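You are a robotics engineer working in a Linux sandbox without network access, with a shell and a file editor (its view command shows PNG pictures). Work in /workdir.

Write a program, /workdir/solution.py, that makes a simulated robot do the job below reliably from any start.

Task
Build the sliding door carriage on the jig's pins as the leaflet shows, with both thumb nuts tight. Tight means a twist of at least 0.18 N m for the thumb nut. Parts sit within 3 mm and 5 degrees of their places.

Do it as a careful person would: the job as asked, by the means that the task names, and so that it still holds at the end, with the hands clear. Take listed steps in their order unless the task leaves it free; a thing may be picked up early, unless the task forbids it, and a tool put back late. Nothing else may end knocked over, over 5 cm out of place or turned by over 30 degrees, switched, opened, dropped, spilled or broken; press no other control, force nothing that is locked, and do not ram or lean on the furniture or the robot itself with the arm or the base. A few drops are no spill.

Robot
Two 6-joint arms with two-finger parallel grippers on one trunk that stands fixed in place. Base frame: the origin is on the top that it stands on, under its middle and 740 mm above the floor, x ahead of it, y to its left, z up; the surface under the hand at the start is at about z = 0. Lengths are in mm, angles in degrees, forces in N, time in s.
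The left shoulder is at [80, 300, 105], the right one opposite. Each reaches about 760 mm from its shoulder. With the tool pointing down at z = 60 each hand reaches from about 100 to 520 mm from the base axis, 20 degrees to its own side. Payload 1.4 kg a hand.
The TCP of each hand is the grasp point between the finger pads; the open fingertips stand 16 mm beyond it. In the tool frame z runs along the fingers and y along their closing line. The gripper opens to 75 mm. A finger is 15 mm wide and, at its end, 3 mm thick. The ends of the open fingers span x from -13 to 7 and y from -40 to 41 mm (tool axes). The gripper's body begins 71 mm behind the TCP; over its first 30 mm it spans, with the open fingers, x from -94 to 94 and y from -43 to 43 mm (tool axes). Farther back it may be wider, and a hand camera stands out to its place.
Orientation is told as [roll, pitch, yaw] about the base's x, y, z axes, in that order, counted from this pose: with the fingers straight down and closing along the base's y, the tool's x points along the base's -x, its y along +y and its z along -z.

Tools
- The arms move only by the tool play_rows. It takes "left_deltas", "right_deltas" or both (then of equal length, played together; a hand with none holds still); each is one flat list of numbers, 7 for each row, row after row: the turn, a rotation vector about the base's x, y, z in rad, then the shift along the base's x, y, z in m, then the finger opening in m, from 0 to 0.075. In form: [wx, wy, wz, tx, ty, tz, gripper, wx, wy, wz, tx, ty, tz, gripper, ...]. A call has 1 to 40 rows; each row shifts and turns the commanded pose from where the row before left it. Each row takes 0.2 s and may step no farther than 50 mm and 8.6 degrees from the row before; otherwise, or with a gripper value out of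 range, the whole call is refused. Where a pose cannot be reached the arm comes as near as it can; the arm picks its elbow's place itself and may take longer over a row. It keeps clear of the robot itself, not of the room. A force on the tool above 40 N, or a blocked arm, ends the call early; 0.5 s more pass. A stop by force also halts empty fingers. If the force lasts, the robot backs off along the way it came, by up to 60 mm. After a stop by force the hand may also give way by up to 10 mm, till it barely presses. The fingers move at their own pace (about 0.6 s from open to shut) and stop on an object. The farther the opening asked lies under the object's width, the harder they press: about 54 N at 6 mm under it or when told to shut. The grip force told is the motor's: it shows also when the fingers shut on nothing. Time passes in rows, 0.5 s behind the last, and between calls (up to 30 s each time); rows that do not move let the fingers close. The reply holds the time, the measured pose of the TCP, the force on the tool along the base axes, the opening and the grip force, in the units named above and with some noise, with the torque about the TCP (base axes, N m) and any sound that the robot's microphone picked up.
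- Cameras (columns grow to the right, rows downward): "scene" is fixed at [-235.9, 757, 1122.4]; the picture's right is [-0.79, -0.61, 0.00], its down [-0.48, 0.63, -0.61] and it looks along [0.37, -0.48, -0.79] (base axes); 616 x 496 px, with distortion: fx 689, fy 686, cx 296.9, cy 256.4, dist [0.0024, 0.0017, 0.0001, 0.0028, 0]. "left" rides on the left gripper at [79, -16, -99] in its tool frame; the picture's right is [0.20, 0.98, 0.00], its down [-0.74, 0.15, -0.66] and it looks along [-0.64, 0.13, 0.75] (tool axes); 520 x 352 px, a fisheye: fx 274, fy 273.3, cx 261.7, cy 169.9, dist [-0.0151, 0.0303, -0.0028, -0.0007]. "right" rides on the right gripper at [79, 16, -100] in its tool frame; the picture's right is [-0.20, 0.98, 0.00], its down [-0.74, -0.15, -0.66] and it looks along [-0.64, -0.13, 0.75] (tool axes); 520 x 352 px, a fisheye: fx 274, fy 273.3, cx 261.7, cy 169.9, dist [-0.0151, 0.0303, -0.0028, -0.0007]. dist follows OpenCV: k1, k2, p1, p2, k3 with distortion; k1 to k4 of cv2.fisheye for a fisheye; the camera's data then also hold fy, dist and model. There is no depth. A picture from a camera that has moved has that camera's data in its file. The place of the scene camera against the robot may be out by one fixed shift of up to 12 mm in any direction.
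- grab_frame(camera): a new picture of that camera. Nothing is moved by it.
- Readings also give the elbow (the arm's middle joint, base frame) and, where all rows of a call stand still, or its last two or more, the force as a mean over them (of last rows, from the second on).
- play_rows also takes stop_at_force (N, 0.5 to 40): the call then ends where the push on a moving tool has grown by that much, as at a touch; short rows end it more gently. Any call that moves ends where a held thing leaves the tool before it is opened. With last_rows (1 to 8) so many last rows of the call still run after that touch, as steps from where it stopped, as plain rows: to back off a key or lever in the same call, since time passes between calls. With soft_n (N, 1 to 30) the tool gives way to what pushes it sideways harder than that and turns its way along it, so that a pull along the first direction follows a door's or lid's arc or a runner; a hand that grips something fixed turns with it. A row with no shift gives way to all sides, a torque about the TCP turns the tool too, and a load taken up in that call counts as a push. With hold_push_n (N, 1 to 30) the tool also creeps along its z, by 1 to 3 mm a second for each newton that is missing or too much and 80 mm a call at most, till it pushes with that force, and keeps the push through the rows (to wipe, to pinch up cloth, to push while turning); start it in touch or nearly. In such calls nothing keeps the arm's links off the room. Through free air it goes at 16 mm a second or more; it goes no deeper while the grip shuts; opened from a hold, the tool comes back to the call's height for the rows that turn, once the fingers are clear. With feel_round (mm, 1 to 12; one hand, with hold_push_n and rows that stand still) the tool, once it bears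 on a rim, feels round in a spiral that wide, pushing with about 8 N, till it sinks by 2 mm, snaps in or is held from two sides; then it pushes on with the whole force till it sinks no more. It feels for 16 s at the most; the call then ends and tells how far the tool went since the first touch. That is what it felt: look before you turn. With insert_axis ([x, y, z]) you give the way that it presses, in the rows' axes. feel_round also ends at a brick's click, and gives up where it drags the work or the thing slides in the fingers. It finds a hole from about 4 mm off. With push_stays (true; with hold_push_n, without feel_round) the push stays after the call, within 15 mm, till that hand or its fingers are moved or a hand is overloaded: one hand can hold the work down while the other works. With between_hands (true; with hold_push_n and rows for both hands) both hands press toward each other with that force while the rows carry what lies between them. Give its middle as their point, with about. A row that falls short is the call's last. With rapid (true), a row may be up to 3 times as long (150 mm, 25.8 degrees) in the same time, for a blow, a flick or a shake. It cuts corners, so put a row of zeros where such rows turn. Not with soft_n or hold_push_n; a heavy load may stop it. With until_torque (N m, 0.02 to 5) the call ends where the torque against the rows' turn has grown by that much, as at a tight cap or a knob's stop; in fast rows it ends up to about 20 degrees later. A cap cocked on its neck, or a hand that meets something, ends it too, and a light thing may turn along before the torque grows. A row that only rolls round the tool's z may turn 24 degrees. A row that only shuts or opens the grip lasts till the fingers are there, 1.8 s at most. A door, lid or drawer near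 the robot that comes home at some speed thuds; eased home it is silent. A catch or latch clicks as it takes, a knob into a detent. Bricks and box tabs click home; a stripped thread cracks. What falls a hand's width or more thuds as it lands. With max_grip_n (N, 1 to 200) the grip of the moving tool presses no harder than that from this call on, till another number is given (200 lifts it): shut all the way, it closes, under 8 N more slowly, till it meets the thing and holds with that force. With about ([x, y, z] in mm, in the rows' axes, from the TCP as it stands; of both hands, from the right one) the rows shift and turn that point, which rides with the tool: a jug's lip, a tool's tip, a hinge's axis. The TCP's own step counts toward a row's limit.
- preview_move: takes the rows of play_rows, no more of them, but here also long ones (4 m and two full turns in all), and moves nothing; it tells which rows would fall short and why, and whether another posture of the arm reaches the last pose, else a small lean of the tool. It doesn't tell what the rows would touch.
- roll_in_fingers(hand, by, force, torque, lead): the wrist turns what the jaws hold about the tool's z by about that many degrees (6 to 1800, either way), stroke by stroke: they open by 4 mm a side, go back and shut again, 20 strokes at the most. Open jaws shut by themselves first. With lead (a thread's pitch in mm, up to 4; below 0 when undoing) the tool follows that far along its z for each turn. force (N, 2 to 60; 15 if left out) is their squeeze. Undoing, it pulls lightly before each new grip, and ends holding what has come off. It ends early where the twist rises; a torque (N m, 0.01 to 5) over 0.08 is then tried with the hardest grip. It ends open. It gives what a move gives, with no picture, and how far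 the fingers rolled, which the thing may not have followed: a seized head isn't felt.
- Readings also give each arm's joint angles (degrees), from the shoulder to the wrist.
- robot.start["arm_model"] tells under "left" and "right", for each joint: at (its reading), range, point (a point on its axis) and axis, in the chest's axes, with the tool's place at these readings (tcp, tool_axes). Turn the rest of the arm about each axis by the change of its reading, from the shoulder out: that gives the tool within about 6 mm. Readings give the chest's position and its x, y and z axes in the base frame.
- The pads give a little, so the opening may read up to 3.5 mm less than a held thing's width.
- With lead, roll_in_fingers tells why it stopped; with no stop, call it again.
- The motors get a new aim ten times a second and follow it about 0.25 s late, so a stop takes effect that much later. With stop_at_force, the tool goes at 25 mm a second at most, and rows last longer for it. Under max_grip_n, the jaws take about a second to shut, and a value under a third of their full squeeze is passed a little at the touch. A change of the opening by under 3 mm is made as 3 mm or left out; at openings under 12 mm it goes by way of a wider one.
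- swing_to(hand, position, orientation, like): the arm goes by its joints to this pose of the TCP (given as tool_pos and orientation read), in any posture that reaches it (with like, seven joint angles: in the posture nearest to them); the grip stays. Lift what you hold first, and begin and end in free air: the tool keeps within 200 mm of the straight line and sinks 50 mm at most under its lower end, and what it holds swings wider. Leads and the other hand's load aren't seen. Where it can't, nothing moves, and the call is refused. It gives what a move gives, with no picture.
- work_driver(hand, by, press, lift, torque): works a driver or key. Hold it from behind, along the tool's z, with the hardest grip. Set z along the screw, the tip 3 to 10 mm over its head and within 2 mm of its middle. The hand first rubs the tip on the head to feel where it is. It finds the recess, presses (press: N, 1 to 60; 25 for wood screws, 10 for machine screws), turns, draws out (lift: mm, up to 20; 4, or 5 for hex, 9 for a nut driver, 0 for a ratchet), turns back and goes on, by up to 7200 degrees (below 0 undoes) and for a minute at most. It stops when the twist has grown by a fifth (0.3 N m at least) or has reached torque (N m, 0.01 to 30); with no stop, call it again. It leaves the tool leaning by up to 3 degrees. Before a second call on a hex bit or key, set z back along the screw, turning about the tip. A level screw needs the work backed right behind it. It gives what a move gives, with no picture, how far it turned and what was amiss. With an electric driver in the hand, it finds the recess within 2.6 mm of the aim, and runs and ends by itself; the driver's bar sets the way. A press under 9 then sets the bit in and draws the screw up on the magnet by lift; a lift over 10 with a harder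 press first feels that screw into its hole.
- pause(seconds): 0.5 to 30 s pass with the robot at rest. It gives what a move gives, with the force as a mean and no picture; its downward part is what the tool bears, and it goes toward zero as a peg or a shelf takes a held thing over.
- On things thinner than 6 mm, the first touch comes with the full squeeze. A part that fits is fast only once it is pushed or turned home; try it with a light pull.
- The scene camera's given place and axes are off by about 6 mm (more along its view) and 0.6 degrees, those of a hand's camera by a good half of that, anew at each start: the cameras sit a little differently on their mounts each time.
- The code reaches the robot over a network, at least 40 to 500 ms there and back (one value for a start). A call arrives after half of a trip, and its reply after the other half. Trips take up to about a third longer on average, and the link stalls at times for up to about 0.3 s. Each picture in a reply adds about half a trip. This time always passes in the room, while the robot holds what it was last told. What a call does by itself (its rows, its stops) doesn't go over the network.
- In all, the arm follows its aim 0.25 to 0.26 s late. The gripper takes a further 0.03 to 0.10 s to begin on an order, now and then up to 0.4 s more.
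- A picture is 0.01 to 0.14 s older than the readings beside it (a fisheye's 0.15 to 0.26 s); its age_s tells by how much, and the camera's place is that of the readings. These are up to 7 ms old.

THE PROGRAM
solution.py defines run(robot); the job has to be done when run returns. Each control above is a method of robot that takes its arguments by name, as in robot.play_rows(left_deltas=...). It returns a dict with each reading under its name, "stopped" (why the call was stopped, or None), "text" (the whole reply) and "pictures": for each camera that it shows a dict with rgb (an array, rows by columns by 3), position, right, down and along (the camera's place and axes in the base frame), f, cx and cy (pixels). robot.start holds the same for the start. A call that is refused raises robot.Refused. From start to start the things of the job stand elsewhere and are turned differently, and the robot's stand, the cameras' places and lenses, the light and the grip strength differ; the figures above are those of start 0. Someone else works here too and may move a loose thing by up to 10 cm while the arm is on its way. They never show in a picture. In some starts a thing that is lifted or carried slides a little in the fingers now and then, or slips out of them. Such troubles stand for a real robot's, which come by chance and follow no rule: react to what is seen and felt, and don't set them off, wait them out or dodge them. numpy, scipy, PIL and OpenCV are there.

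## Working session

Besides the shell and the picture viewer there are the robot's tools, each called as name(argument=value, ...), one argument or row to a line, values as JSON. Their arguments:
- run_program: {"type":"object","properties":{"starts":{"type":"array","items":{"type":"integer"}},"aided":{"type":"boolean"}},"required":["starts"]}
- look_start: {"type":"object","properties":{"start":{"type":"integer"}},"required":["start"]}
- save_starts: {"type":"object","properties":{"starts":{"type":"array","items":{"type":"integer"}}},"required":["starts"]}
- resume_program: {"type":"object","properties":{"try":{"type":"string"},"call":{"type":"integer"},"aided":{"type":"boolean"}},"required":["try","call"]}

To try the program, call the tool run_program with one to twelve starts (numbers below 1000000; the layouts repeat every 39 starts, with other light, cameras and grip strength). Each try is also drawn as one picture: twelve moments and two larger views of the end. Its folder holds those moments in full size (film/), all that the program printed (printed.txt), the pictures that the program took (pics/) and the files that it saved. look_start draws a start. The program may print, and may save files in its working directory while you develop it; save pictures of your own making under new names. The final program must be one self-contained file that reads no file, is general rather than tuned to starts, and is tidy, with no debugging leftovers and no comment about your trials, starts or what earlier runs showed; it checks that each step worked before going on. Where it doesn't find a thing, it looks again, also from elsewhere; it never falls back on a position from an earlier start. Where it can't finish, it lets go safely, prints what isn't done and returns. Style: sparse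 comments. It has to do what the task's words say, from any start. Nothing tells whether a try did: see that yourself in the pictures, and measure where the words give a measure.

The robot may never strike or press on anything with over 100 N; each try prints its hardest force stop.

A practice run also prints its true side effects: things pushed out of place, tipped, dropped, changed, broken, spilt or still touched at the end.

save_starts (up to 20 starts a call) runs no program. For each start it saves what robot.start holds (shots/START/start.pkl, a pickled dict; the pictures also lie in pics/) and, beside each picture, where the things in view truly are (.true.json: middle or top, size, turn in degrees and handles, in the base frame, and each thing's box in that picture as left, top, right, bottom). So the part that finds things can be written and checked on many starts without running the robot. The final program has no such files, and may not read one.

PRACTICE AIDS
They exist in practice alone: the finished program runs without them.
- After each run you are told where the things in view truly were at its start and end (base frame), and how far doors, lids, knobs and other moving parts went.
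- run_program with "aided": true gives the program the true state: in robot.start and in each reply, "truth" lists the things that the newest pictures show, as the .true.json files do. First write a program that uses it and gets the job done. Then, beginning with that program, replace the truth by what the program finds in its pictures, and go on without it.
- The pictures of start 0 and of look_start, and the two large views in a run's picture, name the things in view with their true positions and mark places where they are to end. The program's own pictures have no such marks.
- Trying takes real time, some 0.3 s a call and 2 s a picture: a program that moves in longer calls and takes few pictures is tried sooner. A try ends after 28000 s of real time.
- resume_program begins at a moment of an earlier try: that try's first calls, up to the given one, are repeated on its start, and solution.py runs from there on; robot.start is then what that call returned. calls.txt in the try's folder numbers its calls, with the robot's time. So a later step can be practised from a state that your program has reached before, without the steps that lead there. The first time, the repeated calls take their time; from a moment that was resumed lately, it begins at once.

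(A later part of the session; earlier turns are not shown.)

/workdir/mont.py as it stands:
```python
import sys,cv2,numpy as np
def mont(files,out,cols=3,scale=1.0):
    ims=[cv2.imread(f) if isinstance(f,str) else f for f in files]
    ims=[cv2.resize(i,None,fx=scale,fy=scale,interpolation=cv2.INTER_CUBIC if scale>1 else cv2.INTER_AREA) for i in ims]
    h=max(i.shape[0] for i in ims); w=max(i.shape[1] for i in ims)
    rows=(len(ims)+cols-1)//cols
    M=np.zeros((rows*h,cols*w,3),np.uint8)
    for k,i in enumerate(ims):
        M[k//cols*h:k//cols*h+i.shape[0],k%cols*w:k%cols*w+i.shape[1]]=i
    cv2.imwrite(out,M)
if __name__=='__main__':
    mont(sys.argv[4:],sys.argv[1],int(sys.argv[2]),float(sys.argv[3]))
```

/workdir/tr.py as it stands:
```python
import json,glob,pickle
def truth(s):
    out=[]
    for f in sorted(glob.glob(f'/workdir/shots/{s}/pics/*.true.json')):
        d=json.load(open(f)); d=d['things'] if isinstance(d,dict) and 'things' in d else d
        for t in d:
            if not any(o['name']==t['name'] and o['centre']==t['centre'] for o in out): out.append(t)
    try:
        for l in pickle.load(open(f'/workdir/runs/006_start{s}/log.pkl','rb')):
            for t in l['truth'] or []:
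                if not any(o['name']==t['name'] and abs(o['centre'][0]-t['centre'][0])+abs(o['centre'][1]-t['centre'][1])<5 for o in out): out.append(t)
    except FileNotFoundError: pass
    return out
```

```bash
cd /workdir; cat src/a_geom.py src/b_shapes.py src/c_chain.py
```

```text
"""Builds the sliding door carriage on its jig, guided by the cameras.

Lengths are in mm and angles in rad. A twist is (rotation vector, shift).
"""
from functools import cached_property

import cv2
import numpy as np
from scipy.spatial import cKDTree
from scipy.spatial.transform import Rotation

EX, EY, EZ = np.eye(3)
DOWN = np.diag([-1.0, 1.0, -1.0, 1.0])
norm = np.linalg.norm
rad, deg = np.radians, np.degrees
rng = np.random.default_rng(0)


class Trouble(Exception):
    """A step that went wrong and may be tried again."""


# ---------------------------------------------------------------- geometry

def pose(R=np.eye(3), t=(0, 0, 0)):
    R, t = np.asarray(R, float), np.asarray(t, float)
    T = np.zeros(np.broadcast_shapes(R.shape[:-2], t.shape[:-1]) + (4, 4))
    T[..., :3, :3], T[..., :3, 3], T[..., 3, 3] = R, t, 1
    return T


def rot(v):
    v = np.asarray(v, float)
    if v.ndim == 1:
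        return cv2.Rodrigues(v)[0]
    return Rotation.from_rotvec(v.reshape(-1, 3)).as_matrix().reshape(v.shape + (3,))


def turn(axis, angle):
    return pose(rot(np.multiply.outer(angle, axis)))


def shift(x=0.0, y=0.0, z=0.0):
    return pose(t=np.stack(np.broadcast_arrays(x, y, z), -1))


def flat(x, y, yaw=0.0, z=0.0):
    return shift(x, y, z) @ turn(EZ, yaw)


def inv(T):
    R = np.swapaxes(T[..., :3, :3], -1, -2)
    return pose(R, -(R @ T[..., :3, 3:])[..., 0])


def apply(T, P):
    """Points (n, 3) under one pose or a stack of poses."""
    t = T[..., :3, 3] if T.ndim == 2 else T[..., None, :3, 3]
    return np.asarray(P, float) @ np.swapaxes(T[..., :3, :3], -1, -2) + t


def nudge(v):
    v = np.asarray(v, float)
    return pose(rot(v[..., :3]), v[..., 3:])


def twist(T):
    return np.concatenate([Rotation.from_matrix(T[..., :3, :3]).as_rotvec(), T[..., :3, 3]], -1)


def between(A, B, part):
    return A @ nudge(np.multiply.outer(part, twist(inv(A) @ B)))


def adjoint(T):
    R = T[:3, :3]
    return np.block([[R, np.zeros((3, 3))], [np.cross(T[:3, 3], R.T).T, R]])


def spread(tilt, yaw, across, up):
    """Variances of a twist, from deviations in degrees and mm."""
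    return np.r_[rad([tilt, tilt, yaw]), across, across, up] ** 2


def heading(T):
    return np.arctan2(T[..., 1, 0], T[..., 0, 0])


def lean(T):
    return np.arccos(np.clip(np.abs(T[..., 2, 2]), 0, 1))


def wrap(a, period=2 * np.pi):
    return (a + period / 2) % period - period / 2


def unit(v):
    return v / (norm(v, axis=-1, keepdims=True) + 1e-12)


def orthonormal(R):
    u, _, vt = np.linalg.svd(np.asarray(R, float))
    return u @ vt


def grid(*axes):
    return np.stack(np.meshgrid(*axes, indexing="ij"), -1).reshape(-1, len(axes))


def span(a, b, step):
    return np.linspace(a, b, int(np.ceil(abs(b - a) / step)) + 1)


def ramp(x, zero, one):
    return np.clip((x - zero) / (one - zero), 0, 1)


# ---------------------------------------------------------------- shapes

class Shape:
    """Boxes (x0, x1, y0, y1, z0, z1) and upright cylinders (x, y, r, z0, z1), by colour.

    Slots (x0, x1, y0, y1, z) and bores (x, y, r, z) are the rims of its holes; `rounded`
    boxes stand in for pieces without sharp edges.
    """

    def __init__(self, solids, slots=(), bores=(), rounded=None, step=2.0):
        sharp = [s for group in solids.values() for s in group]
        solids = {**solids, **(rounded or {})}
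        every = [s for group in solids.values() for s in group]
        self.boxes = np.array([s for s in every if len(s) == 6], float).reshape(-1, 3, 2)
        self.cylinders = np.array([s for s in every if len(s) == 5], float).reshape(-1, 5)
        self.step = step
        self._sample_edges(sharp, slots, bores)
        self.skin = np.vstack([self._fill(s, max(2 * step, 4), 0) for s in every])
        self.skin = self.skin[self.distance(self.skin) > -0.1]
        self.centre = (self.skin.min(0) + self.skin.max(0)) / 2
        self.radius = norm(self.skin - self.centre, axis=1).max()
        self.height = self.skin[:, 2].max()
        self.patches = {}
        for colour, group in solids.items():
            P = np.vstack([self._fill(s, 1.6 * step, 1.5) for s in group])
            P = P[self.distance(P + 2 * EZ) > 0]
            for x0, x1, y0, y1, _ in slots:
                P = P[(np.abs(P[:, 0]) > (x1 - x0) / 2 + 1) | (np.abs(P[:, 1]) > (y1 - y0) / 2 + 1)]
            for x, y, r, _ in bores:
                P = P[norm(P[:, :2] - (x, y), axis=1) > r + 0.5]
            self.patches[colour] = P[::1 + len(P) // 150]

    @staticmethod
    def _fill(s, step, inset):
        if len(s) == 6:
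            return grid(span(s[0] + inset, s[1] - inset, step),
                        span(s[2] + inset, s[3] - inset, step), span(s[4], s[5], step))
        x, y, r, z0, z1 = s
        return np.vstack([grid([0], span(z0, z1, step))[:, [0, 0, 1]] +
                          (x + q * np.cos(a), y + q * np.sin(a), 0)
                          for q in span(0, r - inset, step)
                          for a in span(0, 2 * np.pi, step / max(q, 0.1))[1:]])

    def _sample_edges(self, solids, slots, bores):
        rows = []

        def line(p, q, a, b):
            length = norm(q - p)
            for t in span(1.5, length - 1.5, self.step) if length > 4 else [length / 2]:
                rows.append([p + (q - p) * t / length, (q - p) / length, a, b])

        def ring(x, y, r, z, up, out):
            for a in span(0, 2 * np.pi, min(self.step / r, 0.4))[1:]:
                e = np.array([np.cos(a), np.sin(a), 0])
                rows.append([e * r + (x, y, z), np.cross(EZ, e), EZ * up, e * out])

        for s in solids:
            if len(s) == 5:
                ring(*s[:3], s[4], 1, 1)
                ring(*s[:4], -1, 1)
                continue
            for k, si, sj in grid([0, 1, 2], [0, 1], [0, 1]):
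                (e, ei, ej), b = np.roll(np.eye(3), -k, 0), np.roll(np.reshape(s, (3, 2)), -k, 0)
                p = ei * b[1, si] + ej * b[2, sj]
                line(p + e * b[0, 0], p + e * b[0, 1], ei * (2 * si - 1), ej * (2 * sj - 1))
        outer = len(rows)
        for x0, x1, y0, y1, z in slots:
            c = np.array([[x0, y0, z], [x1, y0, z], [x1, y1, z], [x0, y1, z]], float)
            for k in range(4):
                line(c[k - 1], c[k], EZ, 0 * EZ)
        for x, y, r, z in bores:
            ring(x, y, r, z, 1, 0)
        P, T, A, B = np.swapaxes(np.array(rows), 0, 1)
        sides = np.array([a * A + b * B for a, b in grid([1, -1], [1, -1])])
        free = np.array([self.distance(P + 0.1 * s) > 0 for s in sides])
        keep = (free.sum(0) % 2 == 1) | (np.arange(len(P)) >= outer)
        out = unit((sides * free[..., None]).sum(0))
        self.edges = np.stack([P, T, out], 1)[keep]

    def distance(self, P):
        """Signed distance of points from the solid."""
        d = np.full(P.shape[:-1], np.inf)
        gaps = [np.abs(P - b.mean(1)) - np.ptp(b, axis=1) / 2 for b in self.boxes]
        gaps += [np.stack([np.hypot(P[..., 0] - x, P[..., 1] - y) - r,
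                           np.abs(P[..., 2] - (z0 + z1) / 2) - (z1 - z0) / 2], -1)
                 for x, y, r, z0, z1 in self.cylinders]
        for g in gaps:
            d = np.minimum(d, norm(np.maximum(g, 0), axis=-1) + np.minimum(g.max(-1), 0))
        return d

    def hides(self, P, eye):
        """Which points lie behind the solid, seen from eye."""
        D = eye - P
        D = np.where(np.abs(D) < 1e-9, 1e-9, D)
        hit = np.zeros(len(P), bool)
        for b in self.boxes:
            t0, t1 = (b[:, 0] - P) / D, (b[:, 1] - P) / D
            hit |= np.minimum(t0, t1).max(1).clip(0) < np.maximum(t0, t1).min(1).clip(None, 1)
        for x, y, r, z0, z1 in self.cylinders:
            o = P[:, :2] - (x, y)
            a, b = (D[:, :2] ** 2).sum(1), (o * D[:, :2]).sum(1)
            w = np.sqrt(np.maximum(b * b - a * ((o * o).sum(1) - r * r), 0))
            t0, t1 = (z0 - P[:, 2]) / D[:, 2], (z1 - P[:, 2]) / D[:, 2]
            hit |= (np.maximum((-b - w) / a, np.minimum(t0, t1)).clip(0) <
                    np.minimum((-b + w) / a, np.maximum(t0, t1)).clip(None, 1))
        return hit

    def outline(self, eye):
        """Point, tangent and outward direction of the edges that face eye."""
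        rows = [self.edges]
        for x, y, r, z0, z1 in self.cylinders[self.cylinders[:, 2] < 20]:
            d = eye[:2] - (x, y)
            for side in (-1, 1):
                a = np.arctan2(d[1], d[0]) + side * np.arccos(min(1, r / norm(d)))
                e = np.array([np.cos(a), np.sin(a), 0])
                rows += [[[e * r + (x, y, z), EZ, e]] for z in span(z0, z1, self.step)[1:-1]]
        E = np.vstack(rows)
        return E[~self.hides(E[:, 0] + 0.15 * E[:, 2], eye)]


def box(x, y, z0, z1, at=(0, 0)):
    return at[0] - x, at[0] + x, at[1] - y, at[1] + y, z0, z1


BOTH = (-1, 1)
STUD, TAB, PIN = 43.0, 77.0, 60.0
SHAPES = {
    "jig": Shape({"plywood": [(-125, 125, -60, 65.5, 0, 18)],
                  "beech": [(-125, 125, 43.4, 65.5, 18, 30)]
                  + [(s * PIN, 27.8, 3, 18, 32) for s in BOTH]},
                 bores=[(s * 113.5, y, 3.4, 18) for s in BOTH for y in (-48, 30.4)], step=3.5),
    "frame": Shape({"steel": [box(85, 26, 0, 8), box(4.5, 7.8, 8, 20)]
                    + [box(12, 12, 0, 5.3, (s * PIN, 38)) for s in BOTH]
                    + [box(2.5, 7.8, 8, 20, (s * TAB, 0)) for s in BOTH]
                    + [(s * STUD, 0, 4, 8, 44) for s in BOTH]},
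                   bores=[(s * PIN, 39, 4.7, 5.3) for s in BOTH], step=2.5),
    "bush": Shape({"brass": [(0, 0, 11, 0, 3), (0, 0, 7, 3, 19)]}, bores=[(0, 0, 4.6, 19)], step=1.5),
    "wheel": Shape({"white": [(0, 0, 22, 0, 15)]}, bores=[(0, 0, 7.6, 15)]),
    "block": Shape({"red": [box(13, 18, 0, 18), (-8, 8, -36, -18, 0, 11)]},
                   slots=[(-5.55, 5.55, -8.6, 8.6, 18)]),
    "wiper": Shape({"orange": [(-12, 9, -17, 17, 0, 18)], "felt": [(-22, -12, -20, 20, 0, 16)]},
                   slots=[(-3.55, 3.55, -8.55, 8.55, 18)]),
    "buffer": Shape({"blue": [(-9, 12, -17, 17, 0, 18)]}, slots=[(-3.55, 3.55, -8.55, 8.55, 18)],
                    rounded={"black": [(12, 26, -8, 8, 1, 17)]}),
    "bar": Shape({"aluminium": [box(85, 14, 0, 5), box(18, 3.8, 5, 17)]},
                 bores=[(s * STUD, 0, 4.7, 5) for s in BOTH], step=2.5),
    "nut": Shape({"black": [(0, 0, 14, 0, 16)]}, bores=[(0, 0, 4.6, 16)], step=1.5),
    "rests": Shape({"beech": [box(6, 50, 0, 10.2, (-301 + s * 51.5, -80.3)) for s in BOTH]
                    + [box(6, 25, 0, 10.2, (300.7 + s * 61.3, -100.3)) for s in BOTH]
                    + [box(45.5, 5, 0, 6, (-301, -80.6)), box(55.3, 5, 0, 6, (300.7, -100.8))]}, step=4),
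    "leaflet": Shape({"paper": [(-210, 210, 0, 302, -1.5, 0)]},
                     rounded={"stand": [(-205, 205, 0, 270, -150, -3)]}, step=10),
}
ROUND = ("bush", "wheel", "nut")


# ---------------------------------------------------------------- kinematics

class Chain:
    """An arm's six joints: a swing, three parallel pitches, a side tilt and a roll."""

    def __init__(self, model, chest):
        real = [i for i, (lo, hi) in enumerate(model["range"]) if hi > lo]
        self.zero, self.limits = rad(model["at"])[real], rad(model["range"])[real]
        self.points = np.array(model["point"], float)[real] + chest
        self.axes = unit(np.array(model["axis"], float)[real])
        self.home = pose(orthonormal(np.transpose(model["tool_axes"])), model["tcp"] + chest)
        self.base = self.points[0] * (1, 1, 0)
        normal, tilt, roll = self.axes[3:]
        self.wrist = self.points[4] + tilt * ((self.points[5] - self.points[4]) @ tilt)
        self.radial = np.cross(normal, EZ)
        self.basis = orthonormal(np.transpose([tilt, normal, np.cross(tilt, normal)]))
        local = self.basis.T @ roll
        self.roll_sign = np.sign(local[2])
        self.tilt_zero = np.arctan(-local[1] / local[2])
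        plane = np.vstack([self.points[1:4], self.wrist]) - self.base
        self.plane = plane[:, 2] + 1j * (plane @ self.radial)
        upper, fore = np.diff(self.plane[:3])
        self.straight = self.zero[2] - np.angle(fore / upper)

    def links(self, q):
        """How each link has moved from the model's posture."""
        R = rot((np.asarray(q) - self.zero)[..., None] * self.axes)
        T = pose(R, self.points - (R @ self.points[..., None])[..., 0])
        for i in range(1, 6):
            T[..., i, :, :] = T[..., i - 1, :, :] @ T[..., i, :, :]
        return T

    def tool(self, q):
        return self.links(q)[..., 5, :, :] @ self.home

    def jacobian(self, q):
        T = self.links(q)
        axes = (T[:, :3, :3] @ self.axes[..., None])[..., 0]
        return np.hstack([axes, np.cross(apply(T, self.points[:, None])[:, 0], axes)]).T

    def solve(self, T):
        """Joint angles for tool poses; the arm is stretched out toward those beyond its reach."""
        M = T.reshape(-1, 4, 4) @ inv(self.home)
        w = apply(M, self.wrist[None])[:, 0] - self.base
        out = np.hypot(w[:, 0], w[:, 1])
        aside = np.arcsin(np.clip((self.wrist - self.base) @ self.axes[3] / out, -1, 1))
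        swing = wrap(np.arctan2(w[:, 1], w[:, 0]) - aside - np.arctan2(*self.radial[1::-1]))
        R = rot(np.outer(-swing, EZ)) @ M[:, :3, :3]
        R = self.basis.T @ R @ self.basis @ rot(EX * self.tilt_zero)
        pitch = np.arctan2(R[:, 0, 2], R[:, 2, 2])
        tilt = np.arcsin(np.clip(-R[:, 1, 2], -1, 1)) - self.tilt_zero
        roll = np.arctan2(R[:, 1, 0], R[:, 1, 1]) * self.roll_sign
        shoulder, elbow, knuckle, wrist = self.plane
        upper, fore = elbow - shoulder, knuckle - elbow
        reach = w[:, 2] + 1j * out * np.cos(aside) - (wrist - knuckle) * np.exp(1j * pitch) - shoulder
        cos = (np.abs(reach) ** 2 - abs(upper) ** 2 - abs(fore) ** 2) / (2 * abs(upper * fore))
        bend = np.arccos(np.clip(cos, -1, 1))
        flex = bend - np.angle(fore / upper)
        lift = np.angle(reach / (upper + fore * np.exp(1j * flex)))
        q = self.zero + np.stack([swing * self.axes[0, 2], lift, flex,
                                  wrap(pitch - lift - flex), tilt, roll], 1)
        q[:, 0] = wrap(q[:, 0] - self.limits[0].mean()) + self.limits[0].mean()
        return q.reshape(T.shape[:-2] + (6,))

    def room(self, q):
        """By how many degrees the joints stay inside their limits and short of full stretch."""
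        room = np.minimum(q - self.limits[:, 0], self.limits[:, 1] - q).min(-1)
        return deg(np.minimum(room, (q[..., 2] - self.straight) / 3 - rad(2)))
```

```bash
cd /workdir; cat src/d_picture.py src/e_belief.py
```

```text
# ---------------------------------------------------------------- pictures

# Red and blue against green, as multiples of the table top's; range of brightness; leeway.
COLOURS = {
    "table": (1, 1, 0.55, 1.08, 1), "plywood": (0.98, 0.98, 1.17, 1.45, 1),
    "beech": (1.04, 0.96, 0.9, 1.22, 1), "paper": (0.9, 1.19, 0.9, 1.4, 1),
    "brass": (1.12, 0.5, 0.4, 1.25, 1.4), "red": (2.1, 1.16, 0.33, 0.72, 2.5),
    "orange": (1.38, 0.77, 0.55, 1.05, 1.4), "blue": (0.6, 1.87, 0.4, 0.95, 2.2),
    "white": (0.88, 1.23, 1.05, 1.55, 1), "aluminium": (0.86, 1.28, 0.78, 1.6, 1),
    "steel": (0.85, 1.28, 0.5, 1.25, 1), "felt": (0.92, 1.23, 0.45, 0.9, 1),
    "black": (0.9, 1.22, 0.15, 0.58, 1),
}
TABLE_TINT = np.array([1.15, 1.0, 0.76])


def ridges(rgb, blur):
    """Edge strength in eight directions, less that of the surroundings."""
    soft = cv2.GaussianBlur(rgb, (0, 0), 0.7)
    gx, gy = cv2.Sobel(soft, -1, 1, 0) / 8, cv2.Sobel(soft, -1, 0, 1) / 8
    xx, xy, yy = (cv2.transform(p, np.ones((1, 3))) for p in (gx * gx, gx * gy, gy * gy))
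    power = np.float32([(xx + yy) / 2 + np.cos(a) * (xx - yy) / 2 + np.sin(a) * xy
                        for a in np.float32(np.arange(8) * np.pi / 4)])
    g = np.sqrt(np.maximum(power, 0))
    g = np.maximum(g - 0.7 * np.roll(g, 4, 0) - 1, 0)
    return np.array([cv2.GaussianBlur(e, (0, 0), blur) - 0.7 * cv2.blur(e, (int(8 * blur) | 1,) * 2)
                     for e in g / (g + 5)]) * np.float32(np.hypot(1, blur / 1.2))


def direction(normals):
    return np.round(np.arctan2(normals[..., 1], normals[..., 0]) * 8 / np.pi).astype(int) % 8


class Picture:
    """One camera picture with its lens; T is the camera's pose as read."""

    def __init__(self, data):
        self.rgb = np.asarray(data["rgb"], np.float32)
        self.h, self.w = self.rgb.shape[:2]
        self.f = np.array([data["f"], data.get("fy", data["f"])])
        self.c = np.array([data["cx"], data["cy"]])
        self.k = np.r_[data.get("dist", []), np.zeros(5)]
        self.fisheye = data.get("model") == "fisheye"
        axes = np.transpose([data["right"], data["down"], data["along"]])
        self.T = pose(orthonormal(axes), data["position"])
        self.light = cv2.GaussianBlur(((self.rgb + 1) / 256) ** 2.2, (0, 0), 0.6)
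        self.hidden = np.zeros((self.h, self.w), np.uint8)
        self._ridges, self._colours = {}, {}

    def _radial(self, t2):
        k = self.k
        if self.fisheye:
            return 1 + t2 * (k[0] + t2 * (k[1] + t2 * (k[2] + t2 * k[3])))
        return 1 + t2 * (k[0] + t2 * (k[1] + t2 * k[4]))

    def _tangential(self, p):
        a, b = p[..., 0], p[..., 1]
        r2, k = a * a + b * b, self.k
        return np.stack([2 * k[2] * a * b + k[3] * (r2 + 2 * a * a),
                         k[2] * (r2 + 2 * b * b) + 2 * k[3] * a * b], -1)

    def project(self, X):
        """Pixels of points given in the camera's frame."""
        if self.fisheye:
            r = np.hypot(X[..., 0], X[..., 1]) + 1e-9
            t = np.minimum(np.arctan2(r, X[..., 2]), 1.7)
            p = X[..., :2] * (t * self._radial(t * t) / r)[..., None]
        else:
            p = np.clip(X[..., :2] / np.maximum(X[..., 2:], 1e-3), -2, 2)
            p = p * self._radial((p * p).sum(-1, keepdims=True)) + self._tangential(p)
        return p * self.f + self.c

    def rays(self, uv):
        d = (np.asarray(uv, float) - self.c) / self.f
        if self.fisheye:
            r = t = norm(d, axis=-1, keepdims=True) + 1e-9
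            for _ in range(6):
                t = r / self._radial(t * t)
            return np.concatenate([d / r * np.sin(t), np.cos(t)], -1)
        p = d
        for _ in range(4):
            p = (d - self._tangential(p)) / self._radial((p * p).sum(-1, keepdims=True))
        return unit(np.concatenate([p, np.ones_like(p[..., :1])], -1))

    def cover(self, X, margin):
        """Marks the outline of a convex set of points as hidden."""
        corners = cv2.convexHull(np.round(self.project(X)).astype(np.int32))
        cv2.fillConvexPoly(self.hidden, corners, 1)
        cv2.polylines(self.hidden, [corners], True, 1, 2 * margin + 1)

    def resample(self, image, uv):
        return cv2.remap(image, uv.astype(np.float32), None, cv2.INTER_LINEAR,
                         borderMode=cv2.BORDER_REPLICATE)

    def _index(self, uv):
        u = np.clip(uv[..., 0] + 0.5, 0, self.w - 1).astype(int)
        return np.clip(uv[..., 1] + 0.5, 0, self.h - 1).astype(int), u

    def clear(self, uv):
        inside = (uv >= 3).all(-1) & (uv < (self.w - 4, self.h - 4)).all(-1)
        return inside & (self.hidden[self._index(uv)] == 0)

    def lookup(self, image, uv, unseen, layer=()):
        return np.where(self.clear(uv), image[layer + self._index(uv)], unseen)

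    def trace(self, T, P, tangents):
        """Pixels and normals of edge points, and the pixels that 1 mm of edge takes up."""
        uv = self.project(apply(T, P))
        d = (self.project(apply(T, P + 0.1 * tangents)) - uv) * 10
        return uv, unit(d[:, ::-1] * (-1, 1)), norm(d, axis=1)

    def sensitivity(self, T, P):
        """Pixel motion (n, 2, 6) per twist of the points' frame."""
        steps = np.r_[[1e-4] * 3, [1e-2] * 3]
        moved = self.project(apply(T @ nudge(np.diag(steps)), P)) - self.project(apply(T, P))
        return np.moveaxis(moved, 0, -1) / steps

    def find_edges(self, uv, n, reach, low=-99.0, high=99.0):
        """Offset along each normal to the best edge between low and high, and its contrast."""
        s = np.arange(-np.ceil(reach) - 1.5, np.ceil(reach) + 1.6, 0.5)
        along = np.array([-1.0, 0, 1])[:, None] * (n[:, ::-1] * (1, -1))[:, None]
        G = (uv[:, None] + s[:, None] * n[:, None])[:, :, None] + along[:, None]
        v = self.resample(self.light, G.reshape(len(uv), -1, 2)).reshape(len(uv), -1, 3, 3).mean(2)
        g = norm(v[:, 2:] - v[:, :-2], axis=2)
        a, b, c, s = g[:, :-2], g[:, 1:-1], g[:, 2:], s[2:-2]
        contrast = 116 * b / (v[:, 2:-2].mean(2) + 0.004) ** 0.55
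        peak = (b >= a) & (b > c) & (s > np.reshape(low, (-1, 1))) & (s < np.reshape(high, (-1, 1)))
        best = (peak * np.sqrt(contrast) * np.exp(-0.5 * (s / (0.8 * reach)) ** 2)).argmax(1)
        i = np.arange(len(uv)), best
        offset = s[best] + 0.25 * (a[i] - c[i]) / np.minimum(a[i] - 2 * b[i] + c[i], -1e-9)
        return offset * peak[i], contrast[i] * peak[i]

    def ridges(self, blur):
        if blur not in self._ridges:
            self._ridges[blur] = ridges(self.rgb, blur)
        return self._ridges[blur]

    @cached_property
    def table(self):
        """The table top's colour all over the picture, as if nothing were clipped."""
        uv = grid(np.arange(4, self.w - 4, 6), np.arange(4, self.h - 4, 6))
        rays = self.rays(uv) @ self.T[:3, :3].T
        c = self.rgb[uv[:, 1], uv[:, 0]] + 1.0
        for k in (1, 0):
            c[:, k] = np.where(c[:, k] > 248, np.maximum(
                c[:, k], c[:, k + 1] * TABLE_TINT[k] / TABLE_TINT[k + 1]), c[:, k])
        tint = np.log(c / c[:, 1:2] / TABLE_TINT)
        tan = self.clear(uv) & (rays[:, 2] < -0.3) & (np.abs(tint).max(1) < 0.2) & (c[:, 1] > 80)
        if tan.sum() < 40:
            return np.broadcast_to(np.float32(170 * TABLE_TINT), self.rgb.shape)

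        def terms(p):
            a, b = ((p - self.c) / 300).T
            return np.c_[a * 0 + 1, a, b, a * a, a * b, b * b]

        A, y = terms(uv[tan]), np.log(c[tan])
        level = np.median(y - y[:, 1:2], 0) + np.percentile(y[:, 1], 40)
        fit = np.zeros((6, 3))
        for width in (0.15, 0.1, 0.07, 0.07):
            w = 1 / (1 + ((y - level - A @ fit) ** 2).sum(1, keepdims=True) / width ** 2) ** 2
            fit = np.linalg.solve(A.T @ (A * w) + 8 * np.eye(6), A.T @ ((y - level) * w))
        coarse = terms(grid(np.linspace(0, self.h, 32), np.linspace(0, self.w, 32))[:, ::-1])
        return cv2.resize(np.exp(level + coarse @ fit).reshape(32, 32, 3).astype(np.float32),
                          (self.w, self.h))

    def _likeness(self, name):
        red, blue, dark, bright, leeway = COLOURS[name]
        soft = cv2.GaussianBlur(self.rgb, (0, 0), 0.7)
        weights = np.float32([[1 / 3, 1 / 3, 1 / 3], [0.8, -0.8, 0], [0.35, 0.35, -0.7]]) / leeway
        weights[0] *= 0.6
        best = np.inf
        for shade in np.exp(span(np.log(dark), np.log(bright), 0.14)):
            expected = np.minimum(cv2.transform(self.table, np.diag([red, 1, blue]) * shade), 255)
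            miss = cv2.transform(soft - expected, weights)
            best = np.minimum(best, cv2.transform(miss * miss, np.ones((1, 3))))
        return 1 / (1 + best / (3 + 0.025 * soft.mean(2)) ** 2 / 4) ** 3

    def colour(self, name):
        """For each pixel, from 0 to 1: has it this colour rather than the table's?"""
        for key in {"table", name} - set(self._colours):
            self._colours[key] = self._likeness(key)
        own = self._colours[name]
        return own / (own + self._colours["table"] * (name != "table") + 0.04)


# ---------------------------------------------------------------- estimation

class Belief:
    """Kalman filter over the errors of all links; each link keeps its own mean."""

    def __init__(self):
        self.links, self.P = [], np.zeros((0, 0))

    def add(self, link):
        self.links.append(link)
        self.P = np.pad(self.P, (0, 6))
        return slice(len(self.P) - 6, len(self.P))

    def fade(self, slot, keep, variances):
        self.P[slot] *= keep
        self.P[:, slot] *= keep
        self.P[slot, slot] += np.diag(variances)

    def relate(self, frame, link):
        """The link's pose in another's frame, with its Jacobian and covariance."""
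        T = link.pose()
        J = adjoint(inv(T)) @ (link.jacobian() - frame.jacobian())
        return inv(frame.pose()) @ T, J, J @ self.P @ J.T

    def update(self, J, S, change, information=None):
        """Takes up a fitted change of a pose whose prior covariance was S."""
        G = self.P @ J.T
        for link, step in zip(self.links, (G @ np.linalg.solve(S, change)).reshape(-1, 6)):
            link.correct(step)
        if information is not None:
            self.P -= G @ np.linalg.solve(np.eye(6) + information @ S, information) @ G.T
            self.P = (self.P + self.P.T) / 2


class Link:
    """An uncertain pose that rides on its parent, or stands in the room."""

    def __init__(self, belief, parent, T, variances):
        self.belief, self.slot = belief, belief.add(self)
        self.reset(parent, T, variances)

    def reset(self, parent, T, variances):
        self.parent, self.T = parent, T
        self.belief.fade(self.slot, 0, variances)

    def loosen(self, variances):
        self.belief.fade(self.slot, 1, variances)

    def pose(self):
        return self.parent.pose() @ self.T if self.parent else self.T

    def motions(self):
        return adjoint(self.pose())

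    def jacobian(self):
        J = self.parent.jacobian() if self.parent else np.zeros((6, len(self.belief.P)))
        J[:, self.slot] += self.motions()
        return J

    def correct(self, step):
        self.T = self.T @ nudge(step)


class Joints(Link):
    """The tool's pose by the joints, whose readings are off by fixed amounts."""

    def __init__(self, belief, stand, chain):
        super().__init__(belief, stand, None, np.full(6, rad(2.2) ** 2))
        self.chain, self.read, self.offsets = chain, chain.zero, np.zeros(6)

    def ground(self):
        return self.parent.pose() @ shift(*-self.chain.base)

    def pose(self):
        return self.ground() @ self.chain.tool(self.read + self.offsets)

    def motions(self):
        return adjoint(self.ground()) @ self.chain.jacobian(self.read + self.offsets)

    def correct(self, step):
        self.offsets = self.offsets + step


class Thing(Link):
    def __init__(self, belief, kind, T, variances, parent=None):
        super().__init__(belief, parent, T, variances)
        self.kind, self.shape = kind, SHAPES[kind]
        self.fitted = False


def root(S):
    w, V = np.linalg.eigh(S)
    return V * np.sqrt(np.maximum(w, 0))


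class Sight:
    """Fits a shape to a picture. Poses are in the camera's frame."""

    FLOOR = np.diag(spread(0.08, 0.05, 0.08, 0.12))

    def __init__(self, picture, shape, others=()):
        self.picture, self.shape, self.others = picture, shape, others

    def unobstructed(self, T, P):
        ok = self.picture.clear(self.picture.project(apply(T, P)))
        for shape, To in self.others:
            ok[ok] = ~shape.hides(apply(inv(To) @ T, P[ok]), inv(To)[:3, 3])
        return ok

    def edges(self, T):
        E = self.shape.outline(inv(T)[:3, 3])
        E = E[self.unobstructed(T, E[:, 0] + 0.15 * E[:, 2])]
        rays = unit(E[:, 0] - inv(T)[:3, 3])
        return E[norm(np.cross(rays, E[:, 1]), axis=1) > 0.35, :2]

    def doubt(self, T, S):
        """By how many pixels the shape may be out."""
        J = self.picture.sensitivity(T, self.shape.skin[::1 + len(self.shape.skin) // 30])
        return np.sqrt(np.median(np.einsum("nia,ab,nib->n", J, S, J)))

    def search(self, T, S):
        """A rough fit from far off: ever closer rounds of random trials."""
        picture, L = self.picture, root(S)
        doubt, z = self.doubt(T, S), rng.standard_normal((1500, 6)) * 1.3
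        best = z[0] = np.zeros(6)
        for blur in [b for b in (6, 4, 2.5, 2.5, 1.5, 1.2) if b < max(doubt / 2, 1.6)]:
            Tb = T @ nudge(L @ best)
            E = self.edges(Tb)
            if len(E) < 12:
                break
            P, tangents = np.swapaxes(E[::1 + len(E) // 130], 0, 1)
            _, n, weight = picture.trace(Tb, P, tangents)
            poses = T @ nudge(z @ L.T)
            score = picture.lookup(picture.ridges(blur), picture.project(apply(poses, P)),
                                   0.1, (direction(n),)) @ weight / weight.sum()
            order = np.argsort(0.006 * (z * z).sum(1) - score - 0.7 * self.colouring(poses, Tb))
            best, J = z[order[0]], picture.sensitivity(Tb, P).reshape(-1, 6) @ L
            step = root(np.linalg.inv(4 * np.eye(6) + J.T @ J / len(P) / (0.45 * blur) ** 2))
            z = z[order[(60 * rng.random(600) ** 2).astype(int)]] + rng.standard_normal((600, 6)) @ step.T
            z[0] = best
        return T @ nudge(L @ best)

    def colouring(self, poses, T):
        """How well the poses put the shape's colours on the picture's, from 0 to 1."""
        total, count = 0, 1
        for name, P in self.shape.patches.items():
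            P = P[self.unobstructed(T, P)] if name in COLOURS else []
            if len(P):
                uv = self.picture.project(apply(poses, P[::1 + len(P) // 60]))
                total += len(P) * self.picture.lookup(self.picture.colour(name), uv, 0.3).mean(-1)
                count += len(P)
        return total / count

    def refine(self, T0, S, T, reach):
        """Pulls the shape's edges onto the picture's; gives pose, information and support."""
        picture, information, support = self.picture, np.zeros((6, 6)), 0.0
        reaches = [r for r in (5, 3.5, 2.5) if r <= reach] + [2, 1.5, 1.5]
        for i, r in enumerate(reaches):
            if i % 3 == 0:
                P, tangents = np.swapaxes(self.edges(T), 0, 1)
                if len(P) < 12:
                    return T, np.zeros((6, 6)), 0.0
                uv, n, scale = picture.trace(T, P, tangents)
                low, high = self._windows(uv, n)
                length = np.minimum(scale * self.shape.step, 8) * ramp(np.minimum(-low, high), 0.3, 1.5)
            uv, n, _ = picture.trace(T, P, tangents)
            offset, contrast = picture.find_edges(uv, n, r, low, high)
            J = np.einsum("ni,nia->na", n, picture.sensitivity(T, P))
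            off, step = twist(inv(T0) @ T), np.zeros(6)
            for _ in range(3):
                w = length / 4 * ramp(contrast, 2, 14) / (1 + ((offset - J @ step) / (0.3 * r)) ** 2)
                information = J.T @ (J * w[:, None])
                step = np.linalg.solve(S @ information + np.eye(6), S @ J.T @ (w * offset) - off)
            T = T @ nudge(step)
            hits = ramp(contrast, 2, 6) * ramp(np.abs(offset - J @ step), 1.0, 0.6)
            support = hits @ length / (length.sum() + 10)
        return T, information, support

    @staticmethod
    def _windows(uv, n):
        """Each edge point may look half way to the next edge that runs beside it."""
        near = cKDTree(uv).query(uv, min(30, len(uv)))[1]
        d = uv[near] - uv[:, None]
        s = (d * n[:, None]).sum(2)
        t = np.abs(d[..., 0] * n[:, None, 1] - d[..., 1] * n[:, None, 0])
        rival = (t < 4) & (np.abs((n[near] * n[:, None]).sum(2)) > 0.8) & (np.abs(s) > 0.3 + 0.3 * t)
        return np.where(rival & (s < 0), s, -99).max(1) / 2, np.where(rival & (s > 0), s, 99).min(1) / 2

    def fit(self, T0, S):
        doubt = self.doubt(T0, S)
        fits = [self.refine(T0, S, T0, 2 * doubt)] if doubt < 5 else []
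        if not fits or fits[0][2] < 0.6 and doubt > 1:
            fits.append(self.refine(T0, S, self.search(T0, S), 2 * doubt))
        return max(fits, key=lambda f: f[2])
```

```bash
cd /workdir; cat src/f_hand.py src/g_arm.py src/h_world.py lib.py
```

```text
# ---------------------------------------------------------------- the hand's own shape

# Points of a finger in the tool's frame, y counted outward from the pad.
FINGER_EDGES = np.array([
    [(5.38, 2.79, 16.61), (5.65, 7.51, -11.03)], [(5.65, 7.51, -11.03), (5.48, 24.42, -51.18)],
    [(-6.88, -0.14, 15.11), (-52.32, 2.48, -35.8)], [(5.0, 0.16, 16.06), (5.38, 2.79, 16.61)],
    [(5.0, 0.16, 16.06), (-6.88, -0.14, 15.11)]])
FINGER_HULLS = [
    np.array([(5, 0, 16), (5.4, 2.8, 16.6), (-7, 0, 15), (-7, 2.8, 15),
              (5.6, 7.5, -11), (5.6, 0, -11), (-30, 1, -11), (-30, 5, -11)]),
    np.array([(5.6, 7.5, -11), (5.6, 0, -11), (-30, 1, -11), (-30, 5, -11), (5.5, 24.4, -51),
              (5.5, 25, -68), (5.5, 0, -68), (-75, 3, -62), (-65, 20, -68)])]


def fingers(P, opening):
    return [(P + (0, opening / 2, 0)) * (1, side, 1) for side in BOTH]


def hide_fingers(picture, mount, opening):
    for hull in FINGER_HULLS:
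        for P in fingers((hull[:, None] + hull).reshape(-1, 3) / 2, opening):
            picture.cover(apply(inv(mount), P), 2)
    picture.cover(apply(inv(mount), grid([-60, 8], span(-46, 46, 16), [-68, -110])), 3)


def calibrate_mount(picture, mount, opening):
    """Finds the camera's true place on the hand from the outline of the fingers."""
    counts = (10, 12, 20, 2, 2)
    P = np.vstack([np.linspace(a, b, k + 2)[1:-1] for (a, b), k in zip(FINGER_EDGES, counts)])
    tangents = np.repeat(unit(FINGER_EDGES[:, 1] - FINGER_EDGES[:, 0]), counts, 0)
    P, tangents = np.vstack(fingers(P, opening)), np.vstack(fingers(tangents, 0))
    T0 = inv(mount)
    A = adjoint(mount)
    S = A @ np.diag(spread(0.25, 0.25, 4, 4)) @ A.T
    _, n, _ = picture.trace(T0, P, tangents)
    trials = pose(t=grid(*[span(-12, 12, 1.0)] * 3)) @ T0
    T = trials[picture.lookup(picture.ridges(1.5), picture.project(apply(trials, P)),
                              0, (direction(n),)).sum(1).argmax()]
    for reach in (3, 2, 2, 1.5, 1.5):
        uv, n, _ = picture.trace(T, P, tangents)
        offset, contrast = picture.find_edges(uv, n, reach)
        J = np.einsum("ni,nia->na", n, picture.sensitivity(T, P))
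        w = 4 * ramp(contrast, 5, 30) / (1 + (3 * offset / reach) ** 2)
        T = T @ nudge(np.linalg.solve(S @ J.T @ (J * w[:, None]) + np.eye(6),
                                      S @ J.T @ (w * offset) - twist(inv(T0) @ T)))
    return inv(T), np.mean((np.abs(offset) < 0.8) & (contrast > 10))


# ---------------------------------------------------------------- arms

MOUNT = nudge([-0.59981, -0.4882, 1.3037, 79.0, -16.3, -99.2])
PLAY = spread(0.12, 0.15, 0.5, 0.5)


def beads(a, b, radius, count):
    return np.c_[np.linspace(a, b, count), np.full(count, radius)]


POLE = np.vstack([beads((0, 0, 10), (0, 0, 70), 50, 3), beads((-4, 0, 90), (-169, 0, 545), 30, 18),
                  beads((-140, 0, 620), (-130, 0, 680), 90, 2)])
HAND = np.vstack([beads((-55, -12, -92), (-55, 12, -92), 40, 2), beads((-10, -22, -88), (-10, 22, -88), 25, 3),
                  beads((10, 0, -110), (62, 0, -112), 14, 4), [(82, 0, -104, 27), (-44, 0, -135, 42)]])


class Arm:
    """One arm: where it truly is, and how to move it there."""

    def __init__(self, robot, belief, name):
        start = robot.start
        self.robot, self.name, self.side = robot, name, 1 if name == "left" else -1
        self.chain = chain = Chain(start["arm_model"][name], np.array(start["chest position"]))
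        self.given_mount = np.diag([1, self.side, 1, 1]) @ MOUNT @ np.diag([self.side, 1, 1, 1])
        self.joints = Joints(belief, Link(belief, None, shift(*chain.base), spread(0.3, 0.3, 6, 6)), chain)
        self.flange = Link(belief, self.joints, np.eye(4), spread(0.3, 0.3, 1, 1))
        self.tool = Link(belief, self.flange, np.eye(4), PLAY)
        self.camera = Link(belief, self.tool, self.given_mount, np.zeros(6))
        p = chain.points
        self.bulk = [(0, beads(chain.base + 30 * EZ, p[1], 55, 3)), (1, beads(p[1], p[2], 45, 7)),
                     (2, beads(p[2], p[2] + 40 * EZ, 62, 2)), (2, beads(p[2] + 40 * EZ, p[3], 45, 7)),
                     (3, beads(p[3], chain.wrist, 55, 3)), (4, beads(chain.wrist, p[5], 45, 2))]
        self.bias, self.held, self.opening = np.zeros(3), None, 75.0
        self.reading = self.aim = self._reported(start)
        self.read(start)

    def _reported(self, reply):
        R = Rotation.from_euler("xyz", reply[self.name + "_orientation"], degrees=True).as_matrix()
        return pose(R, reply[self.name + "_tool_pos"] + self.bias) @ DOWN

    def _set_reading(self, T):
        moved = twist(inv(self.reading) @ T)
        way = norm(moved[3:]) + 200 * norm(moved[:3])
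        keep = np.exp(-max(way - 0.7, 0) / 60) * (0.8 if way > 1.2 else 1)
        self.tool.T = between(np.eye(4), self.tool.T, keep)
        self.tool.belief.fade(self.tool.slot, keep, (1 - keep ** 2) * PLAY)
        self.reading, self.joints.read = T, self.chain.solve(T)

    def read(self, reply):
        self._set_reading(self._reported(reply))
        self.width = reply[self.name + "_gripper_width"]
        self.force = np.array(reply[self.name + "_ft_force"])
        self.torque = np.array(reply[self.name + "_torque"])

    def read_picture(self, picture):
        """A picture's pose is a finer reading than the tool's own."""
        T = picture.T @ inv(self.given_mount)
        self.bias = self.bias + T[:3, 3] - self.reading[:3, 3]
        self._set_reading(T)

    def pose(self):
        return self.tool.pose()

    def solve(self, T):
        """The joint readings that truly put the tool at T."""
        T = inv(self.joints.ground()) @ T @ inv(self.flange.T @ self.tool.T)
        return self.chain.solve(T) - self.joints.offsets

    def room(self, q):
        return np.minimum(self.chain.room(q), self.chain.room(q + self.joints.offsets) + 2)

    def place(self, q):
        """The tool's true pose at these joint readings."""
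        return (self.joints.ground() @ self.chain.tool(q + self.joints.offsets)
                @ self.flange.T @ self.tool.T)

    def spheres(self, q):
        """The arm's bulk as rows of x, y, z and radius."""
        links = self.joints.ground() @ self.chain.links(q + self.joints.offsets)
        parts = [(links[..., i, :, :], b) for i, b in self.bulk] + [(self.place(q), HAND)]
        P = np.concatenate([apply(T, b[:, :3]) for T, b in parts], -2)
        radii = np.concatenate([b[:, 3] for _, b in parts])
        return np.concatenate([P, np.broadcast_to(radii[:, None], P.shape[:-1] + (1,))], -1)


# ---------------------------------------------------------------- what stands where

LYING = spread(0.05, 12, 8, 0.1)
LEANING = turn(EX, rad(60))
LINES = {k: 2.0 if k == "jig" else 0.7 for k in SHAPES}
ORDER = ["jig", "frame", "bar", "block", "wiper", "buffer", "wheel", "nut", "bush", "rests", "leaflet"]


class World:
    def __init__(self, robot):
        self.robot, self.belief = robot, Belief()
        self.arms = [Arm(robot, self.belief, name) for name in ("left", "right")]
        scene = Picture(robot.start["pictures"]["scene"])
        self.scene = Link(self.belief, None, scene.T, spread(0.5, 0.5, 7, 9))
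        self.things = []

    def every(self, kind):
        return [t for t in self.things if t.kind == kind]

    def add(self, kind, T, variances, parent=None):
        self.things.append(Thing(self.belief, kind, T, variances, parent))
        return self.things[-1]

    def prepare(self, data, arm=None):
        """Makes a picture ready for use: the robot is masked out of it."""
        picture = Picture(data)
        if arm:
            arm.read_picture(picture)
            hide_fingers(picture, arm.camera.T, arm.width)
        picture.camera = arm.camera if arm else self.scene
        bulk = [POLE] + [a.spheres(a.joints.read)[:-len(HAND) - 5 if a is arm else None] for a in self.arms]
        ring = turn(EZ, span(0, 2 * np.pi, 0.6))[:, :3, 0]
        view = inv(picture.camera.pose())
        for *centre, radius in np.vstack(bulk):
            c = apply(view, centre)
            if c[2] > -0.3 * norm(c) and norm(c) > 1.3 * radius:
                across = unit(np.cross(c, EX + 0.1 * EY))
                picture.cover(c + radius * ring[:, :2] @ [across, np.cross(unit(c), across)], 3)
        for a in self.arms:
            if a is not arm:
                for P in fingers(np.vstack(FINGER_HULLS), a.width):
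                    X = apply(view @ a.pose(), P)
                    if X[:, 2].min() > 0:
                        picture.cover(X, 4)
        return picture

    def sight(self, picture, shape, T, skip=None):
        """A fitter for a shape at about T, which knows what stands in front of it."""
        view, c, others = inv(picture.camera.pose()), apply(T, shape.centre), []
        for other in self.things:
            To = view @ other.pose()
            co = apply(To, other.shape.centre)
            if other is not skip and norm(co - c * np.clip(co @ c / (c @ c), 0, 1)) < (
                    shape.radius + other.shape.radius):
                others.append((other.shape, To))
        return Sight(picture, shape, others)

    def observe(self, picture, thing):
        """Fits one thing to the picture and learns from it. Gives None if it is not in view."""
        for last in (False, True):
            T, J, S = self.belief.relate(picture.camera, thing)
            S = S + Sight.FLOOR * (400 if thing.kind == "leaflet" else 1)
            sight = self.sight(picture, thing.shape, T, thing)
            P = np.vstack(list(thing.shape.patches.values()))
            pixels = thing.shape.radius * picture.f[0] / norm(apply(T, thing.shape.centre))
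            if pixels < 7 or sight.unobstructed(T, P).mean() < 0.2:
                return None
            fit, information, support = sight.fit(T, S)
            change = twist(inv(T) @ fit)
            surprise = change @ np.linalg.solve(S, change)
            thing.debug = (support, surprise, sight.doubt(T, S), sight.colouring(fit, fit), pixels)
            if support < 0.4 or surprise > 30:
                return 0.0
            if last or norm(change[:3]) < 0.015 and norm(change[3:]) < 3:
                self.belief.update(J, S, change, information)
                return support
            self.belief.update(J, S, change)

    def observe_all(self, picture):
        return {t: self.observe(picture, t) for t in sorted(self.things, key=lambda t: ORDER.index(t.kind))}

    def scan(self, picture, kind, centre, reach, count):
        """The likeliest places of a kind of thing on the table, by colour and outline."""
        shape, eye = SHAPES[kind], picture.camera.pose()
        cell = 4.0 if kind == "jig" else 3.0 if shape.radius > 50 else 2.2
        axis, key = np.arange(-reach, reach, cell), next(iter(shape.patches))
        height, size = np.median(shape.patches[key][:, 2]), (len(axis), len(axis))
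        plane = grid(axis + centre[1], axis + centre[0], [height])[:, [1, 0, 2]]
        uv = picture.project(apply(inv(eye), plane))
        seen = picture.clear(uv)
        for leaflet in self.every("leaflet"):
            view = inv(leaflet.pose())
            seen[seen] = ~leaflet.shape.hides(apply(view, plane[seen]), apply(view, eye[:3, 3]))
        uv, seen = uv.reshape(size + (2,)), seen.reshape(size)
        colours = {name: np.where(seen, picture.resample(picture.colour(name), uv), np.float32(0.15))
                   for name in shape.patches}
        lines = ridges(picture.resample(picture.rgb, uv), 1.2) * seen
        rim = shape.edges[(np.abs(shape.edges[:, 0, 2] - height) < 3) & (shape.edges[:, 1, 2] == 0)]
        half = int((norm(shape.skin[:, :2], axis=1).max() + 20) / cell)
        around = grid(*[np.arange(-half, half + 1) * cell] * 2, [2.0])
        around = around[np.abs(shape.distance(around) - 11) < 6]

        def mean_under(image, P):
            kernel = np.zeros((2 * half + 1,) * 2, np.float32)
            np.add.at(kernel, tuple((np.round(P[:, 1::-1] / cell).astype(int) + half).T), 1 / len(P))
            return cv2.filter2D(image, -1, kernel, borderType=cv2.BORDER_CONSTANT)

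        yaws = [0.0] if kind in ROUND else span(0, 2 * np.pi, min(0.3, 10 / shape.radius))[1:]
        scores = np.zeros((len(yaws),) + size, np.float32)
        for score, T in zip(scores, turn(EZ, yaws)):
            score -= mean_under(colours[key], apply(T, around))
            for name, P in shape.patches.items():
                score += mean_under(colours[name], apply(T, P)) * (1 if name == key else 0.25)
            layers = direction(apply(T, np.cross(EZ, rim[:, 1])))
            for k in set(layers):
                score += mean_under(lines[k], apply(T, rim[layers == k, 0])) * np.mean(layers == k) * LINES[kind]
        best, places = scores.max(0), []
        for _ in range(count):
            i, j = np.unravel_index(best.argmax(), size)
            places.append((best[i, j], flat(axis[j] + centre[0], axis[i] + centre[1],
                                            yaws[scores[:, i, j].argmax()])))
            cv2.circle(best, (int(j), int(i)), int(max(30, shape.radius / 2) / cell), -1.0, -1)
        return places

    def find_leaflet(self, picture):
        """Tries every place on the table for a printed sheet that leans back."""
        shape, view = SHAPES["leaflet"], inv(picture.camera.pose())
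        x, y, yaw = grid(span(50, 800, 25), span(-600, 600, 25), span(0, 2 * np.pi, 0.17)[1:]).T
        feet = flat(x, y, yaw)
        feet = feet[inv(view @ feet @ LEANING)[:, 2, 3] > 100]
        busy = cv2.blur(picture.ridges(1.2).max(0), (15, 15))
        paper = picture.colour("paper")
        printed = cv2.blur(paper, (7, 7)) * ramp(cv2.dilate(busy, np.ones((9, 9))), 0.05, 0.2)
        sheet = apply(LEANING, grid(span(-195, 195, 56), span(12, 290, 56), [0]))
        beside = apply(LEANING, np.vstack([grid([-245, 245], span(20, 290, 55), [0]),
                                           grid(span(-190, 190, 64), [330], [0])]))
        before = grid(span(-190, 190, 48), [-25], [0])

        def mean_at(image, P, unseen):
            return picture.lookup(image, picture.project(apply(view @ feet, P)), unseen).mean(1)

        score = (mean_at(printed, sheet, 0.2) - 0.6 * mean_at(printed, beside, 0.2)
                 + 0.3 * mean_at(picture.colour("table"), before, 0.5))
        sight, A = Sight(picture, shape), adjoint(inv(LEANING))
        for _ in range(40):
            foot = feet[score.argmax()]
            T, _, support = sight.fit(view @ foot @ LEANING, A @ np.diag(spread(0.5, 6, 22, 5)) @ A.T)
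            if support > 0.78 and sight.colouring(T, T) > 0.2 and len(sight.edges(T)) > 60:
                self.plant("leaflet", picture, T)
                return True
            score[norm(twist(inv(foot) @ feet) * [0, 0, 150, 1, 1, 0], axis=1) < 50] = -1
        return False

    def plant(self, kind, picture, T):
        """Enters a thing that the picture shows at T."""
        T = picture.camera.pose() @ T
        if kind == "leaflet":
            T = T @ inv(LEANING)
            foot = Link(self.belief, None, flat(*T[:2, 3], heading(T)), spread(0.1, 3, 25, 1))
            thing = self.add(kind, LEANING, spread(0.3, 0.1, 0.1, 1), foot)
        else:
            eye = picture.camera.pose()[:3, 3]
            c = apply(T, SHAPES[kind].centre)
            p = T[:3, 3] + (c - eye) * T[2, 3] / (eye[2] - c[2])
            thing = self.add(kind, flat(*p[:2], heading(T)), LYING)
        self.observe(picture, thing)
        return thing


import glob,pickle,sys,time
exec(''.join(open(f).read() for f in sorted(glob.glob('/workdir/src/[a-y]_*.py'))))
from mont import mont
from tr import truth
np.set_printoptions(linewidth=200,suppress=True,precision=2)
def start(s): return pickle.load(open(f'/workdir/shots/{s}/start.pkl','rb'))
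class Fake:
    def __init__(s,k): s.start=start(k)
KIND={'carriage frame':'frame','axle bush':'bush','grooved door wheel':'wheel','anti-jump block':'block','end buffer':'buffer','track wiper':'wiper','cover bar':'bar','thumb nut':'nut','leaflet':'leaflet'}
OFF=dict(frame=(0,12),block=(0,-9),buffer=(8.5,0),wiper=(-6.5,0),leaflet=(0,96))
def tpose(t):
    o=OFF.get(KIND[t['name']],(0,0)); return flat(t['centre'][0],t['centre'][1],rad(t['yaw']))@shift(-o[0],-o[1])
def draw(w,p,s=1.5,things=None):
    a=p.rgb[...,::-1].copy(); a[p.hidden>0]=a[p.hidden>0]*.7+[60,0,40]
    a=cv2.resize(a.clip(0,255).astype(np.uint8),None,fx=s,fy=s,interpolation=cv2.INTER_CUBIC)
    for t in things or w.things:
        T=inv(p.camera.pose())@t.pose(); E=w.sight(p,t.shape,T,t).edges(T)
        for u,v in p.project(apply(T,E[:,0])): cv2.circle(a,(int(((u+.5)*s-.5)*8),int(((v+.5)*s-.5)*8)),5,(0,255,0),-1,cv2.LINE_AA,3)
    return cv2.rotate(a,cv2.ROTATE_180) if p.fisheye else a
def label(a,t): cv2.putText(a,str(t),(5,25),0,.8,(0,0,255),2); return a
```

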